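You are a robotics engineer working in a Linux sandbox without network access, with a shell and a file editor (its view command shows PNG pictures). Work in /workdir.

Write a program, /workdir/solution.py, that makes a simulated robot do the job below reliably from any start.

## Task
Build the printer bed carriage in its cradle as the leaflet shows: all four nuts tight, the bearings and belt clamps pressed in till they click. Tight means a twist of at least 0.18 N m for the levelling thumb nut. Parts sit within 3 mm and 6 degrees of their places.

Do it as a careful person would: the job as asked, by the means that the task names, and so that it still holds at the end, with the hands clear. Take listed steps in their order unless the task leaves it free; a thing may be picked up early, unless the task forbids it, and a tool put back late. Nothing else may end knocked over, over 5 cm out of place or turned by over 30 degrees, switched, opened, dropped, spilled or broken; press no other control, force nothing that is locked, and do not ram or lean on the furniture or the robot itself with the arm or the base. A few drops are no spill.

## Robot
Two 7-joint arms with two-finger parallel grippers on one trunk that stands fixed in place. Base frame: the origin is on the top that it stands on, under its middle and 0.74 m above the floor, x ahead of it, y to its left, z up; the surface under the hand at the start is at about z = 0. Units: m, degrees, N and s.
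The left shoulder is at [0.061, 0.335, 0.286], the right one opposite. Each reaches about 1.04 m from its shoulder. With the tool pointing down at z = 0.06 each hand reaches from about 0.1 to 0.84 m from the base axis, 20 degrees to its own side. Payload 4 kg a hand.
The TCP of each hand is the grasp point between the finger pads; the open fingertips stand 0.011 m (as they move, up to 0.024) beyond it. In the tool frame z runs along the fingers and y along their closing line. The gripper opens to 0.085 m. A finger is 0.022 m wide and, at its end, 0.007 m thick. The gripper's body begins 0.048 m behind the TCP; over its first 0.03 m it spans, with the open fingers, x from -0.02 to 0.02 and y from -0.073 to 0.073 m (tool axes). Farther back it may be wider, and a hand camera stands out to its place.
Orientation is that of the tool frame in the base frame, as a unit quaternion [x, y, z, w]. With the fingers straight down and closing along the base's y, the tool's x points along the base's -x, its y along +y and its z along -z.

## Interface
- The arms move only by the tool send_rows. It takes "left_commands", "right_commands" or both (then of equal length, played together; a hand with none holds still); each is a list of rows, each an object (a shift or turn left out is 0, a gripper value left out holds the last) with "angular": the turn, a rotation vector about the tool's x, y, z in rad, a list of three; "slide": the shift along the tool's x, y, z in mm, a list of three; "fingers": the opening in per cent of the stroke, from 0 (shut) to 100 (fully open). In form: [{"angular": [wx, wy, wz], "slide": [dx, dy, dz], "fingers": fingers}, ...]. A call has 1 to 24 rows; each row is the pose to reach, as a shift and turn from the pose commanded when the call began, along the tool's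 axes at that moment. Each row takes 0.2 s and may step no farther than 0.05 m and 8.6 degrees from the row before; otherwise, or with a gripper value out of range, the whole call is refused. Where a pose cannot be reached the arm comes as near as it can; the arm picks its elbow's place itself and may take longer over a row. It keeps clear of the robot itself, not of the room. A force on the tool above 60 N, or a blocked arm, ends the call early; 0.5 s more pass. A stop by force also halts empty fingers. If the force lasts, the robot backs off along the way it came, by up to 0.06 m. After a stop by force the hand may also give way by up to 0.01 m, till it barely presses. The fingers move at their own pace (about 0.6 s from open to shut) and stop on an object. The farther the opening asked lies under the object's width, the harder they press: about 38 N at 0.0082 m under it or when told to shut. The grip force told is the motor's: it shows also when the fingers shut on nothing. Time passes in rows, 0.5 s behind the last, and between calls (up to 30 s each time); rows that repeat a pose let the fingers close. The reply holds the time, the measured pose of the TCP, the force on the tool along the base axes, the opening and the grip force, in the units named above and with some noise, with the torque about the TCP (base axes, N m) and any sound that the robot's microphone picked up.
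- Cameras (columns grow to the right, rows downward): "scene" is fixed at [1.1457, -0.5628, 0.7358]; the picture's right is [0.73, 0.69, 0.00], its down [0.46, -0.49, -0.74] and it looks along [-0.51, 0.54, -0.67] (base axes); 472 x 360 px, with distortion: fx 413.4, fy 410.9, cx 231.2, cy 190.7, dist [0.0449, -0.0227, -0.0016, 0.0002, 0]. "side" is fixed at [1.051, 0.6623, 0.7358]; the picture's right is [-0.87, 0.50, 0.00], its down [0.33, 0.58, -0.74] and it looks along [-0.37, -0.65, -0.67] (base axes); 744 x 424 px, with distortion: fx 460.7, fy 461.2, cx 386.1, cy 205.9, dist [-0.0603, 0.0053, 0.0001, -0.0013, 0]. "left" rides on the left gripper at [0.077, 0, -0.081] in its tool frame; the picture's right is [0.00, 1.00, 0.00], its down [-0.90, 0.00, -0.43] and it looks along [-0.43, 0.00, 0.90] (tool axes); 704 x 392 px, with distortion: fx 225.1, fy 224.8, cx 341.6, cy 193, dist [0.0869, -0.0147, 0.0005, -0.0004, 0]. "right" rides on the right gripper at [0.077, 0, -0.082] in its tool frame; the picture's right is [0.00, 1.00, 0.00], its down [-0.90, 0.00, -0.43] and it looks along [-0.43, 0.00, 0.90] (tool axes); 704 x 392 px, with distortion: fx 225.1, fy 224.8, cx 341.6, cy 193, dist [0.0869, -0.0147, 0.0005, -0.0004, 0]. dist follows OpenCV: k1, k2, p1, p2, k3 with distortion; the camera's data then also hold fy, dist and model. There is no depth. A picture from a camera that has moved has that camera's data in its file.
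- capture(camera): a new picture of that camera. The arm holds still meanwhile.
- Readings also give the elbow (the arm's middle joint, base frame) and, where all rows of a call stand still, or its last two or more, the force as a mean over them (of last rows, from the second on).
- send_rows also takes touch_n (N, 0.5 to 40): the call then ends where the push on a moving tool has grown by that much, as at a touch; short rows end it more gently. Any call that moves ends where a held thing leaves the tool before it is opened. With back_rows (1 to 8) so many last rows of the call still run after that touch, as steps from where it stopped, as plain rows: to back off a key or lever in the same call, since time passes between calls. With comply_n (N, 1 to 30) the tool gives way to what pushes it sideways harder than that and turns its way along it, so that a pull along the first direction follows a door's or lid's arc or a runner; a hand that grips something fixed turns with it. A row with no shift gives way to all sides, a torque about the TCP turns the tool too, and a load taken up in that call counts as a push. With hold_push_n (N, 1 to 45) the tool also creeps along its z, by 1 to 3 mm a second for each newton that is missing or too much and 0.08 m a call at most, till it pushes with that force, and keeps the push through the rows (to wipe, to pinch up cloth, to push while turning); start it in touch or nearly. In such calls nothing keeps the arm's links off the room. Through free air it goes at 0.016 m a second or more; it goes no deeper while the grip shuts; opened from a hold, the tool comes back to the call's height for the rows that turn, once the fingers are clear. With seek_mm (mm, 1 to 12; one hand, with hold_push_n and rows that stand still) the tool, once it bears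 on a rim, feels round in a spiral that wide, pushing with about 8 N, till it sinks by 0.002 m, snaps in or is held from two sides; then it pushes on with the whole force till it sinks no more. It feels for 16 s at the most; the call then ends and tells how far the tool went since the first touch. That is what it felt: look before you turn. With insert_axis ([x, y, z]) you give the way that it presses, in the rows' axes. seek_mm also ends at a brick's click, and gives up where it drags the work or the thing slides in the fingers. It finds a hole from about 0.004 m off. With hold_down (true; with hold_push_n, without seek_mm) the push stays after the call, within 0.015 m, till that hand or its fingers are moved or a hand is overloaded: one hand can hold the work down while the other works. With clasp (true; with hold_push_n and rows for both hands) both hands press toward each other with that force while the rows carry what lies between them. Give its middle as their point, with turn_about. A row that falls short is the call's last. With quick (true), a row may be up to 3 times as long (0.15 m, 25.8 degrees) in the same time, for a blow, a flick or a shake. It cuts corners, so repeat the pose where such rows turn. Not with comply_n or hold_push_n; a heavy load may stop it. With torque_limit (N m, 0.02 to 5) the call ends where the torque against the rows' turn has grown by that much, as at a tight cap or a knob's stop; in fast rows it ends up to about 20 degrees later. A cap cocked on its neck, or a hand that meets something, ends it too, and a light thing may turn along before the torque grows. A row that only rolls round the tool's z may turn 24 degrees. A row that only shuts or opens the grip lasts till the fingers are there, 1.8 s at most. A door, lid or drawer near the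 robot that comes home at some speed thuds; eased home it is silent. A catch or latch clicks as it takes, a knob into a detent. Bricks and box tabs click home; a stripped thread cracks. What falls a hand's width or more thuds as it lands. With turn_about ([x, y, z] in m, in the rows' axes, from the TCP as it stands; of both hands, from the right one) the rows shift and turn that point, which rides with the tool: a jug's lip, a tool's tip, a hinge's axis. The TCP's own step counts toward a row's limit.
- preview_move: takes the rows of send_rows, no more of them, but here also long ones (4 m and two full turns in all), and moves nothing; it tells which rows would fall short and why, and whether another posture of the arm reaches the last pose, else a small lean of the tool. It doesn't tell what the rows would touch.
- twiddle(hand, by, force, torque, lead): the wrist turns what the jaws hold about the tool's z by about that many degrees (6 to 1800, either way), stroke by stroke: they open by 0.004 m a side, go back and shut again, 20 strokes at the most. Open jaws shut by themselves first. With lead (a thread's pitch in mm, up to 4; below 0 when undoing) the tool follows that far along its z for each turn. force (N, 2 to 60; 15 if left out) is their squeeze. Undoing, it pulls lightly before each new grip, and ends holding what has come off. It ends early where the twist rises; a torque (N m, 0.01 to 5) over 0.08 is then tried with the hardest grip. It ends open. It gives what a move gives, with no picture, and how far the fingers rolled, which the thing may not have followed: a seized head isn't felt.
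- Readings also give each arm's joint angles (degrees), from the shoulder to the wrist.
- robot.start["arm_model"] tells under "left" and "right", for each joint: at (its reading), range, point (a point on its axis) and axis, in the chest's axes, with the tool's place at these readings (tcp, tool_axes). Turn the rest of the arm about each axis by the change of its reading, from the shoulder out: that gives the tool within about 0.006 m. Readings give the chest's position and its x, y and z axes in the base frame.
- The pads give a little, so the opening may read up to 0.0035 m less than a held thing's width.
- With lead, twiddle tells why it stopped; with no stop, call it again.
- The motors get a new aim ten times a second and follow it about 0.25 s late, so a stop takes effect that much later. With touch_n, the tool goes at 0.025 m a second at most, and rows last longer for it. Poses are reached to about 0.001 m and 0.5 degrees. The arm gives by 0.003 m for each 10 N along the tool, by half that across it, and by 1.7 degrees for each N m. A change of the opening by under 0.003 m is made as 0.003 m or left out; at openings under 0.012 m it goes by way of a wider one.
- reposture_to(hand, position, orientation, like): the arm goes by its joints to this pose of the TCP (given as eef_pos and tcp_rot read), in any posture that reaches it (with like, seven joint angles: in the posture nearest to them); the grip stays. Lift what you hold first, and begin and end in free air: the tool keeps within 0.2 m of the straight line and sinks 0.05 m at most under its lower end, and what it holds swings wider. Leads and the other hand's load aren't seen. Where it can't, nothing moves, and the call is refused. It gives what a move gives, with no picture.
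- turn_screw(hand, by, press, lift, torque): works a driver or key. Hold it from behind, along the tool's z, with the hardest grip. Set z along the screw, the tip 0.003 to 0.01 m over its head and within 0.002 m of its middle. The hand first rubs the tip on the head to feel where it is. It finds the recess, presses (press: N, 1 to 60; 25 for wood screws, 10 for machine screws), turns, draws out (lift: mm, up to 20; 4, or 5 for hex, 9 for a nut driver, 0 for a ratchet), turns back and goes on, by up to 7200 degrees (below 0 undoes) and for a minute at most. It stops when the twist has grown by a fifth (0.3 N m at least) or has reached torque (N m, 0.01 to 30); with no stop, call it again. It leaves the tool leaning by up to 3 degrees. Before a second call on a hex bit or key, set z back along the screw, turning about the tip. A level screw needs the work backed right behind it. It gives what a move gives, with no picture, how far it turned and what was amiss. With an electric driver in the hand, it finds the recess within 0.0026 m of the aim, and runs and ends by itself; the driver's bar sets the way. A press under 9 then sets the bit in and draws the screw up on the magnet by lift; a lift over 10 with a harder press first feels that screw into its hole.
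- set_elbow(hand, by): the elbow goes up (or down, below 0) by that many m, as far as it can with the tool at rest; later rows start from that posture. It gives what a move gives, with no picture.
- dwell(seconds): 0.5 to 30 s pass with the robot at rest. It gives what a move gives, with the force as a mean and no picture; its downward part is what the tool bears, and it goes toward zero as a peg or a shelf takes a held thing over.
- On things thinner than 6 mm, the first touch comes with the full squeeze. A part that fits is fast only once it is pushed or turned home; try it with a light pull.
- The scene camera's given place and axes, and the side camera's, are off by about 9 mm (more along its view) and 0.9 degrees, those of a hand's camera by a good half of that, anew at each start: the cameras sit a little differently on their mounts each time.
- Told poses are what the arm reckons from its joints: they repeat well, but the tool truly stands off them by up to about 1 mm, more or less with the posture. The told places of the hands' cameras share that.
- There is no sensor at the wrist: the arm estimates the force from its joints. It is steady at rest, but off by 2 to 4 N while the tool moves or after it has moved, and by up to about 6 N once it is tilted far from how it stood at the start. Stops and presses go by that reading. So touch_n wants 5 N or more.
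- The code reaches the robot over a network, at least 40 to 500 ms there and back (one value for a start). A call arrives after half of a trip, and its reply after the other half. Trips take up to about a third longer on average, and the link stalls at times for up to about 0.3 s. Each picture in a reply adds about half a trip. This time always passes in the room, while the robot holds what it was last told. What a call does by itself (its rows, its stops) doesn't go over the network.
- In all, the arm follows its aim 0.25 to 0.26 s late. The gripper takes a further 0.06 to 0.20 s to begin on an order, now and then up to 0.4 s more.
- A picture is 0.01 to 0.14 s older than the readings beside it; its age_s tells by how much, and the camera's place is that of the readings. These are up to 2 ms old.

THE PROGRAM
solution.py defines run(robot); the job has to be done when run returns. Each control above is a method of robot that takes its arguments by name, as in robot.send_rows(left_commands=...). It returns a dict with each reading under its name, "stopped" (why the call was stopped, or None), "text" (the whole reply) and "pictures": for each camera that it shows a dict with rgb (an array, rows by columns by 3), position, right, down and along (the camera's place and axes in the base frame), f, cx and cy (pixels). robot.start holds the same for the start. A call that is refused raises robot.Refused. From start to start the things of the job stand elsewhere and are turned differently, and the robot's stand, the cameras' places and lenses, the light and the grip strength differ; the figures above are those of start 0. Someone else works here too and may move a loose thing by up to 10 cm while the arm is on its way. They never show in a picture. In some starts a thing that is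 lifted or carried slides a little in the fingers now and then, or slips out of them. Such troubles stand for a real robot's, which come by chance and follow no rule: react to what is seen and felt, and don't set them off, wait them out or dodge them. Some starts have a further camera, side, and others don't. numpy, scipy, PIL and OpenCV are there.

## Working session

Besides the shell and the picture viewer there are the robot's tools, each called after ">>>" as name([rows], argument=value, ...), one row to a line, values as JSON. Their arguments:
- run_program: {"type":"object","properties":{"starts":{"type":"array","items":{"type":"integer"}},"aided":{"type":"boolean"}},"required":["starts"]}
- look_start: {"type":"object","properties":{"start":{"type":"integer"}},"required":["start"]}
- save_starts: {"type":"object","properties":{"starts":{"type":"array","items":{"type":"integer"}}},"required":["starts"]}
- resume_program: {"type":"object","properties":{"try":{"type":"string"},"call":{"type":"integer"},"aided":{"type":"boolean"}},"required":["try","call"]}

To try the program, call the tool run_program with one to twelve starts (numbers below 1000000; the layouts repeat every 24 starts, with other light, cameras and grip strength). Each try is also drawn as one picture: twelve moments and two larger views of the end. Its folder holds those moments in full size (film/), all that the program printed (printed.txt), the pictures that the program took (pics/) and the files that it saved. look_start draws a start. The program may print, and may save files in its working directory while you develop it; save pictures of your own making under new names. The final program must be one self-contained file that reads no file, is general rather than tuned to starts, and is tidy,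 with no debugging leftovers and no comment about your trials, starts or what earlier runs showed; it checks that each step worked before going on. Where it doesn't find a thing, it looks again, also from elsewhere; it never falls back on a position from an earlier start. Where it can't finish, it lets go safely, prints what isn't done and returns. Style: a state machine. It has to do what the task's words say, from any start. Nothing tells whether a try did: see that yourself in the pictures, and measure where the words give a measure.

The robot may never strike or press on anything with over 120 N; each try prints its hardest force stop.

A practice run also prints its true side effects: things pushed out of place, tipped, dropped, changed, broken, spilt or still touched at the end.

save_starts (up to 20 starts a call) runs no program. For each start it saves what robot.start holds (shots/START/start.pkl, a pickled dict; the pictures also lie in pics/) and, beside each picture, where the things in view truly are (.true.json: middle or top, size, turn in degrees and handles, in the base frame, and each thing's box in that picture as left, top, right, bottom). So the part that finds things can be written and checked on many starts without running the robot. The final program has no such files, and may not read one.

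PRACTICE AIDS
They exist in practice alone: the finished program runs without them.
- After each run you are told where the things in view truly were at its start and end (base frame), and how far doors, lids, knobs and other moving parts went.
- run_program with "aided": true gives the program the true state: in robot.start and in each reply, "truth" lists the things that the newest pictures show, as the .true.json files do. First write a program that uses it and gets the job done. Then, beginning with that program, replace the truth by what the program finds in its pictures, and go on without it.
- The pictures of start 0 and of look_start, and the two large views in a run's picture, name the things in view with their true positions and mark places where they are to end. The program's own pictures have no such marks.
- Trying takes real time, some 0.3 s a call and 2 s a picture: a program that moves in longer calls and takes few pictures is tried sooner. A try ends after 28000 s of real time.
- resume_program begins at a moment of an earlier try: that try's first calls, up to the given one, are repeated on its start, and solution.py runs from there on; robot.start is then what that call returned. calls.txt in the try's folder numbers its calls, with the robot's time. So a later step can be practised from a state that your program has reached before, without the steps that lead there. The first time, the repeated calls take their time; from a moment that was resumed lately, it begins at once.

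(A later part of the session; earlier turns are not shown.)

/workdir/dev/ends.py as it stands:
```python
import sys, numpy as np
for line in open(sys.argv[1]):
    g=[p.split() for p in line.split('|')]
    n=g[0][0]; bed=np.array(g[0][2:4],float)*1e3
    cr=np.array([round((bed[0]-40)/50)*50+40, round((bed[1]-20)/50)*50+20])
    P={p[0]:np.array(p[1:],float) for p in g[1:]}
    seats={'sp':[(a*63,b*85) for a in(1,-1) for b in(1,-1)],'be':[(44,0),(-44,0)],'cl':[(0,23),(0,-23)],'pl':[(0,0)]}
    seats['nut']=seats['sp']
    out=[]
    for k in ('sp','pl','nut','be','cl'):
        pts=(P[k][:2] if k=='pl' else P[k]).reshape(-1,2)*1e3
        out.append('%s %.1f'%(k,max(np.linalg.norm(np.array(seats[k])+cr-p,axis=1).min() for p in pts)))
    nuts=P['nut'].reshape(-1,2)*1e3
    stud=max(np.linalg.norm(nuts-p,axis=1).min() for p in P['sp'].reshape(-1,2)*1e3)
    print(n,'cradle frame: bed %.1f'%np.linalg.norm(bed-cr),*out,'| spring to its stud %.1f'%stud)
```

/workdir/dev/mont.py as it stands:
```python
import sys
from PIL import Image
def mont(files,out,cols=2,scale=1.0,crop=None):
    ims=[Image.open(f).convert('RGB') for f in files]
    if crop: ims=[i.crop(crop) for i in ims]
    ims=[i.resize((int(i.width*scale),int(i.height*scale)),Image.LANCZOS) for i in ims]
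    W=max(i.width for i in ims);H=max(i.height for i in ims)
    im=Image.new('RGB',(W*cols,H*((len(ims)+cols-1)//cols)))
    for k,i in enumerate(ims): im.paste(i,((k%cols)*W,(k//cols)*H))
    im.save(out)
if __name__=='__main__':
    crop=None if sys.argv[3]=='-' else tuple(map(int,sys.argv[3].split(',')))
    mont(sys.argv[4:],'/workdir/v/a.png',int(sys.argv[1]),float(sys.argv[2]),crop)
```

View /workdir/v/a.png

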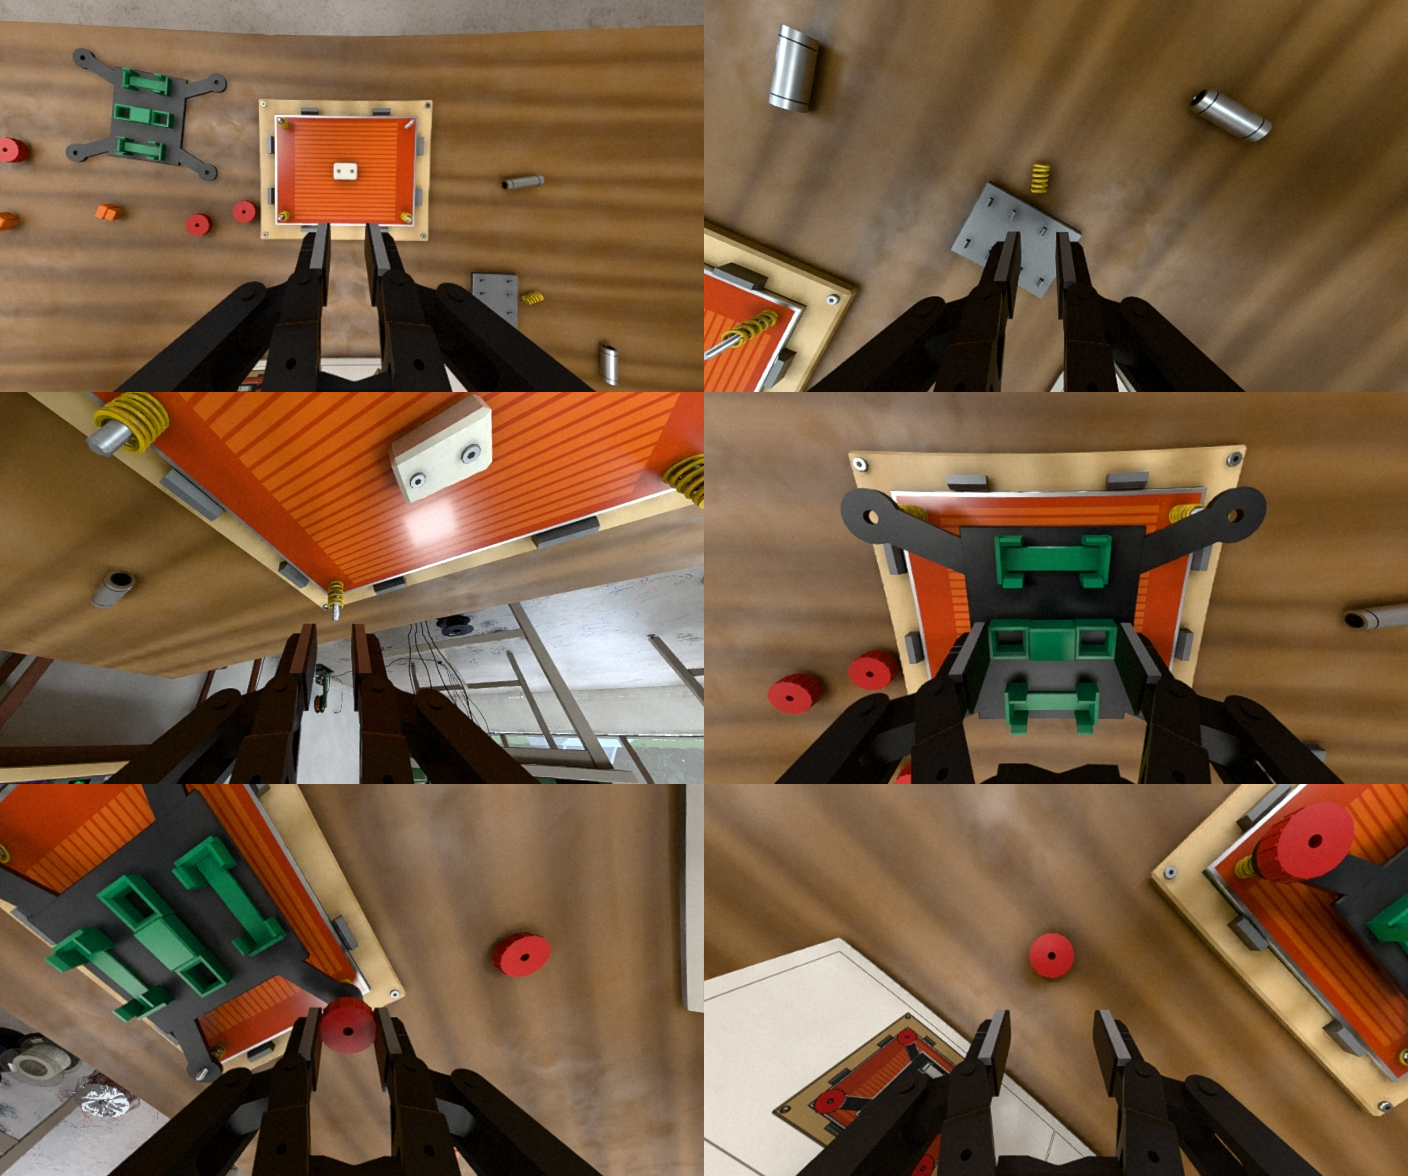

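```bash
cd /workdir && cat > dev/ends037.txt <<'EOF'
252 bed .69 .12 89 | sp .628 .206 .627 .036 .754 .204 .753 .034 | pl .69 .12 -91 | nut .752 .034 .754 .204 .626 .035 .628 .205 | be .646 .121 .734 .12 | cl .69 .097 .69 .143
253 bed .69 -.08 -91 | sp .629 .005 .626 -.165 .752 -.166 .755 .004 | pl .691 -.08 89 | nut .626 -.165 .752 -.166 .754 .004 .628 .005 | be .735 -.081 .647 -.08 | cl .69 -.103 .691 -.057
254 bed .69 -.031 -90 | sp .627 -.116 .753 .054 .626 .054 .753 -.116 | pl .689 -.031 90 | nut .753 -.116 .753 .054 .627 -.116 .627 .054 | be .645 -.03 .733 -.031 | cl .689 -.008 .689 -.054
255 bed .69 .02 -91 | sp .629 .106 .752 -.066 .755 .103 .626 -.065 | pl .691 .019 89 | nut .626 -.065 .754 .104 .752 -.066 .628 .105 | be .735 .019 .647 .02 | cl .69 -.004 .691 .042
256 bed .64 -.03 89 | sp .705 .054 .576 -.115 .702 -.115 .578 .057 | pl .64 -.03 89 | nut .702 -.116 .576 -.114 .578 .056 .704 .054 | be .596 -.029 .684 -.031 | cl .64 -.007 .639 -.053
257 bed .64 -.13 89 | sp .577 -.215 .703 -.216 .579 -.044 .705 -.045 | pl .641 -.13 89 | nut .702 -.216 .578 -.044 .576 -.214 .704 -.046 | be .685 -.131 .597 -.13 | cl .641 -.153 .641 -.107
258 bed .74 .02 -90 | sp .804 .103 .677 -.066 .678 .104 .803 -.067 | pl .741 .019 -90 | nut .803 -.066 .804 .104 .678 .105 .677 -.065 | be .697 .019 .785 .018 | cl .741 .042 .741 -.004
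259 bed .69 -.08 89 | sp .752 -.166 .626 -.165 .629 .006 .755 .004 | pl .691 -.08 -91 | nut .754 .004 .626 -.165 .628 .005 .752 -.166 | be .647 -.079 .735 -.08 | cl .691 -.057 .69 -.103
260 bed .64 -.03 -91 | sp .703 .055 .702 -.115 .578 .055 .577 -.114 | pl .64 -.029 89 | nut .576 -.115 .578 .055 .702 -.116 .704 .054 | be .596 -.029 .684 -.03 | cl .64 -.006 .64 -.052
261 bed .69 .02 89 | sp .628 .104 .627 -.065 .752 -.066 | pl .69 .02 90 | nut .628 .105 .754 .104 .752 -.066 .626 -.065 | be .734 .019 .646 .02 | cl .691 .043 .69 -.003
262 bed .64 .02 89 | sp .578 .106 .701 -.065 .576 -.064 .704 .105 | pl .64 .02 -91 | nut .702 -.066 .576 -.065 .578 .105 .704 .104 | be .596 .021 .684 .019 | cl .64 -.003 .64 .043
263 bed .64 -.03 90 | sp .703 -.115 .577 -.114 .704 .055 .579 .056 | pl .641 -.03 89 | nut .576 -.115 .578 .055 .702 -.116 .704 .054 | be .597 -.029 .685 -.03 | cl .641 -.007 .64 -.053
EOF
python3 dev/ends.py dev/ends037.txt
for d in runs/03[67]_*; do echo -n "${d##*start}: slips $(grep -c 'left the tool\|slipped' $d/printed.txt) other $(grep Trouble $d/printed.txt | grep -vc 'left the tool\|slipped') same_file $(cmp -s $d/solution.py solution.py && echo yes || echo no); "; done; echo
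ls runs/037_start258/pics/*.png | sed 's/.*\///' | sort -n | tr '\n' ' ' | cut -c1-1500
```

```text
252 cradle frame: bed 0.0 sp 1.4 pl 0.0 nut 1.4 be 1.0 cl 0.0 | spring to its stud 1.4
253 cradle frame: bed 0.0 sp 2.2 pl 1.0 nut 1.4 be 1.4 cl 1.0 | spring to its stud 1.0
254 cradle frame: bed 1.0 sp 1.4 pl 1.4 nut 1.0 be 1.4 cl 1.4 | spring to its stud 1.0
255 cradle frame: bed 0.0 sp 2.8 pl 1.4 nut 1.4 be 1.4 cl 1.4 | spring to its stud 1.4
256 cradle frame: bed 0.0 sp 2.2 pl 0.0 nut 1.4 be 1.0 cl 1.0 | spring to its stud 1.0
257 cradle frame: bed 0.0 sp 2.2 pl 1.0 nut 1.4 be 1.4 cl 1.0 | spring to its stud 1.4
258 cradle frame: bed 0.0 sp 2.2 pl 1.4 nut 1.4 be 2.2 cl 1.4 | spring to its stud 1.0
259 cradle frame: bed 0.0 sp 2.2 pl 1.0 nut 1.4 be 1.4 cl 1.0 | spring to its stud 1.4
260 cradle frame: bed 0.0 sp 1.0 pl 1.0 nut 1.4 be 1.0 cl 1.0 | spring to its stud 1.4
261 cradle frame: bed 0.0 sp 1.4 pl 0.0 nut 1.4 be 1.0 cl 1.0 | spring to its stud 1.0
262 cradle frame: bed 0.0 sp 2.0 pl 0.0 nut 1.4 be 1.0 cl 0.0 | spring to its stud 1.4
263 cradle frame: bed 0.0 sp 2.2 pl 1.0 nut 1.4 be 1.4 cl 1.0 | spring to its stud 1.4
240: slips 0 other 1 same_file yes; 241: slips 1 other 0 same_file yes; 242: slips 1 other 0 same_file yes; 243: slips 0 other 0 same_file yes; 244: slips 0 other 0 same_file yes; 245: slips 0 other 0 same_file yes; 246: slips 0 other 1 same_file yes; 247: slips 1 other 0 same_file yes; 248: slips 0 other 0 same_file yes; 249: slips 0 other 0 same_file yes; 250: slips 0 other 1 same_file yes; 251: slips 2 other 0 same_file yes; 252: slips 0 other 1 same_file yes; 253: slips 0 other 1 same_file yes; 254: slips 0 other 0 same_file yes; 255: slips 0 other 0 same_file yes; 256: slips 1 other 0 same_file yes; 257: slips 0 other 0 same_file yes; 258: slips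 0 other 2 same_file yes; 259: slips 1 other 0 same_file yes; 260: slips 1 other 0 same_file yes; 261: slips 3 other 0 same_file yes; 262: slips 0 other 0 same_file yes; 263: slips 0 other 0 same_file yes; 
000_left.png 000_right.png 000_scene.png 000_side.png 010_left.png 014_left.png 019_left.png 024_left.png 028_left.png 033_left.png 038_left.png 049_right.png 052_right.png 058_right.png 063_right.png 067_right.png 072_right.png 076_right.png 084_right.png 094_right.png 099_right.png 110_right.png 121_left.png 128_left.png 134_left.png 142_left.png 147_left.png 155_left.png 162_right.png 170_right.png 178_right.png 187_right.png 192_right.png 200_right.png 210_left.png 218_left.png 228_right.png 234_right.png 240_right.png 250_right.png 257_right.png 265_right.png 274_left.png 283_left.png 290_left.png 294_left.png 297_left.png 300_left.png 308_right.png 311_right.png 316_right.png 323_right.png 334_left.png 343_left.png 349_left.png 357_left.png 362_left.png 369_left.png 372_left.png 375_left.png 382_right.png 386_right.png 394_left.png 403_left.png 409_left.png 419_left.png 423_left.png 430_left.png 437_right.png 446_right.png 451_right.png 457_right.png 591_left.png 598_left.png 605_left.png 614_left.png 619_left.png 625_left.png 731_left.png 739_left.png 750_left.png 759_left.png 764_left.png 769_left.png 940_left.png 947_left.png 953_left.png 960_left.png 965_left.png 981_right.png 987_right.png 991_right.png 996_right.png 1100_left.png 1107_left.png 1113_left.png 1123_left.png 1127_left.png 1151_right.png 1157_right.png 1164_right.png 1173_right.png 1178_right.png 1208_left.png 1215_left.png 1220_left.png 1229_left.png 1236_left.png 1257_right.png 1266_right.png 1271_ri
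```

View /workdir/runs/037_start258/film.png

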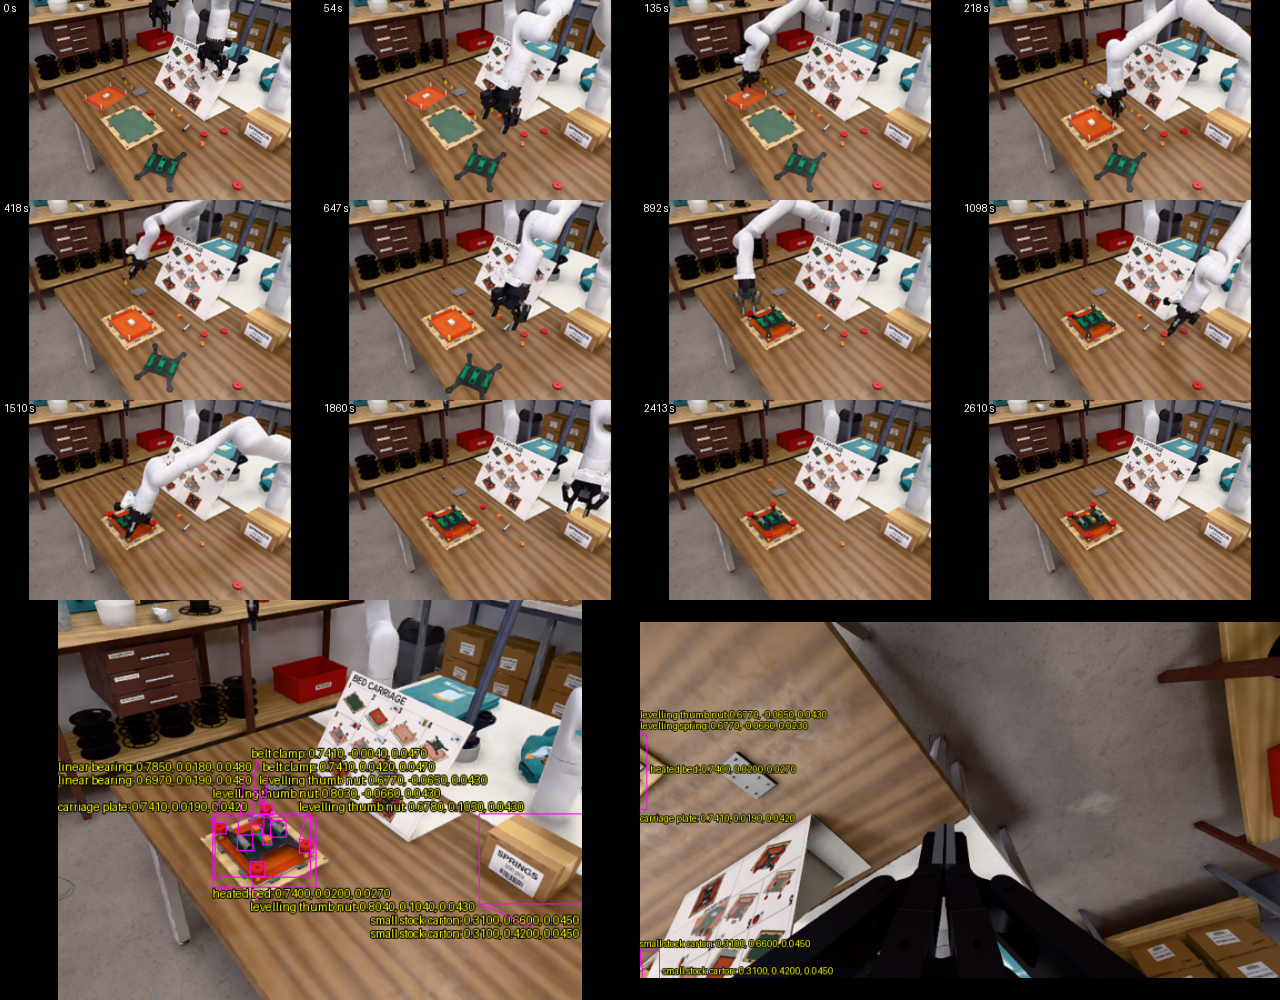

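```bash
cd /workdir && P=runs/037_start258/pics && python3 dev/mont.py 2 1.0 - $P/250_right.png $P/265_right.png $P/274_left.png $P/283_left.png $P/290_left.png $P/343_left.png; sed -n 236,285p runs/037_start258/calls.txt | tr '\n' ';'; echo; for n in 265_right 274_left 283_left; do cut -c1-150 $P/$n.json; echo; done
```

```text
236 480.6 s send_rows;237 482.0 s send_rows;238 483.9 s reposture_to;239 485.8 s reposture_to;240 486.9 s dwell;241 487.0 s capture;242 492.6 s send_rows;243 494.0 s send_rows;244 495.9 s reposture_to;245 497.8 s reposture_to;246 498.9 s dwell;247 499.0 s capture;248 503.2 s send_rows;249 504.9 s reposture_to;250 506.1 s dwell;251 506.2 s capture;252 509.6 s send_rows;253 510.7 s dwell;254 510.9 s capture;255 515.7 s send_rows;256 516.8 s dwell;257 516.9 s capture;258 522.5 s send_rows;259 525.3 s send_rows;260 526.8 s reposture_to;261 532.3 s send_rows;262 533.1 s send_rows;263 534.3 s dwell;264 534.4 s capture;265 537.8 s send_rows;266 538.9 s dwell;267 539.0 s capture;268 550.6 s send_rows;269 552.3 s reposture_to;270 553.4 s dwell;271 553.5 s capture;272 559.2 s send_rows;273 564.2 s send_rows;274 566.5 s reposture_to;275 568.6 s reposture_to;276 570.8 s reposture_to;277 571.9 s dwell;278 572.0 s capture;279 578.7 s send_rows;280 580.4 s reposture_to;281 582.1 s reposture_to;282 583.1 s send_rows;283 588.7 s send_rows;284 594.3 s send_rows;285 596.3 s reposture_to;
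{"position": [0.5604, -0.3269, 0.1714], "right": [0.8679, -0.4968, 0.0026], "down": [-0.4962, -0.8665, 0.0543], "along": [-0.0247, -0.0483, -0.9985], 

{"position": [0.573, -0.3245, 0.1878], "right": [-0.4943, -0.8693, -0.0027], "down": [-0.8663, 0.4929, -0.0815], "along": [0.0722, -0.038, -0.9967], "

{"position": [0.8004, 0.1121, 0.1737], "right": [-0.867, -0.4982, 0.0025], "down": [-0.4975, 0.8658, 0.0529], "along": [-0.0286, 0.0446, -0.9986], "f"
```

View /workdir/v/a.png

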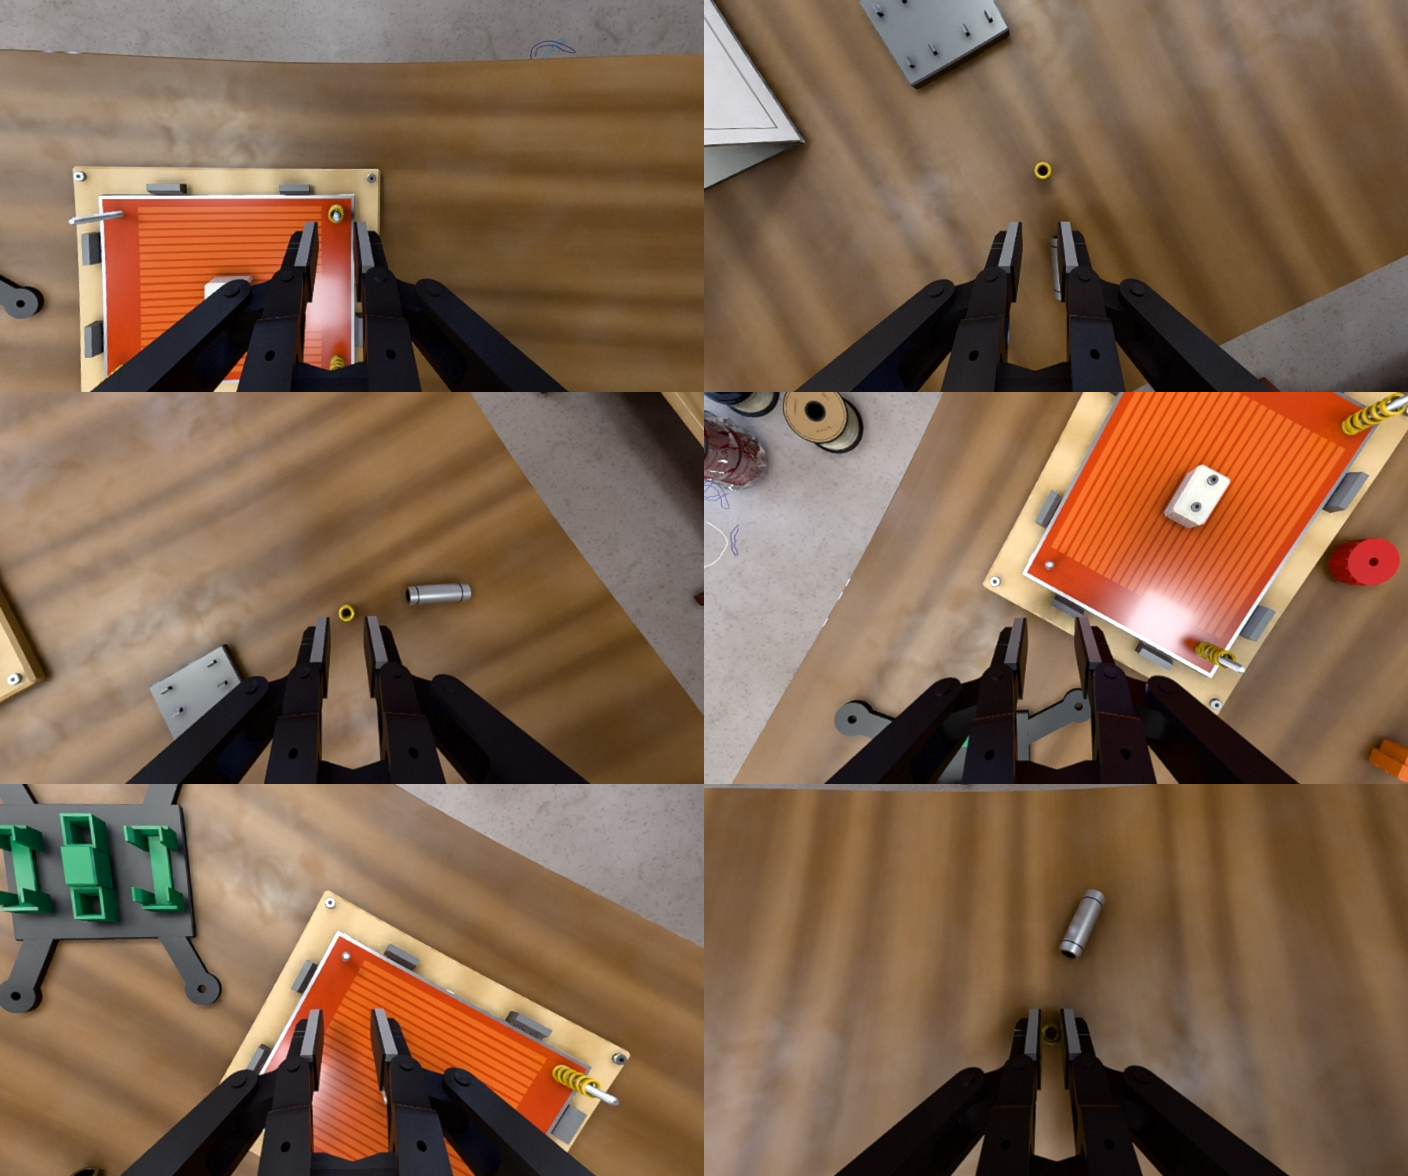

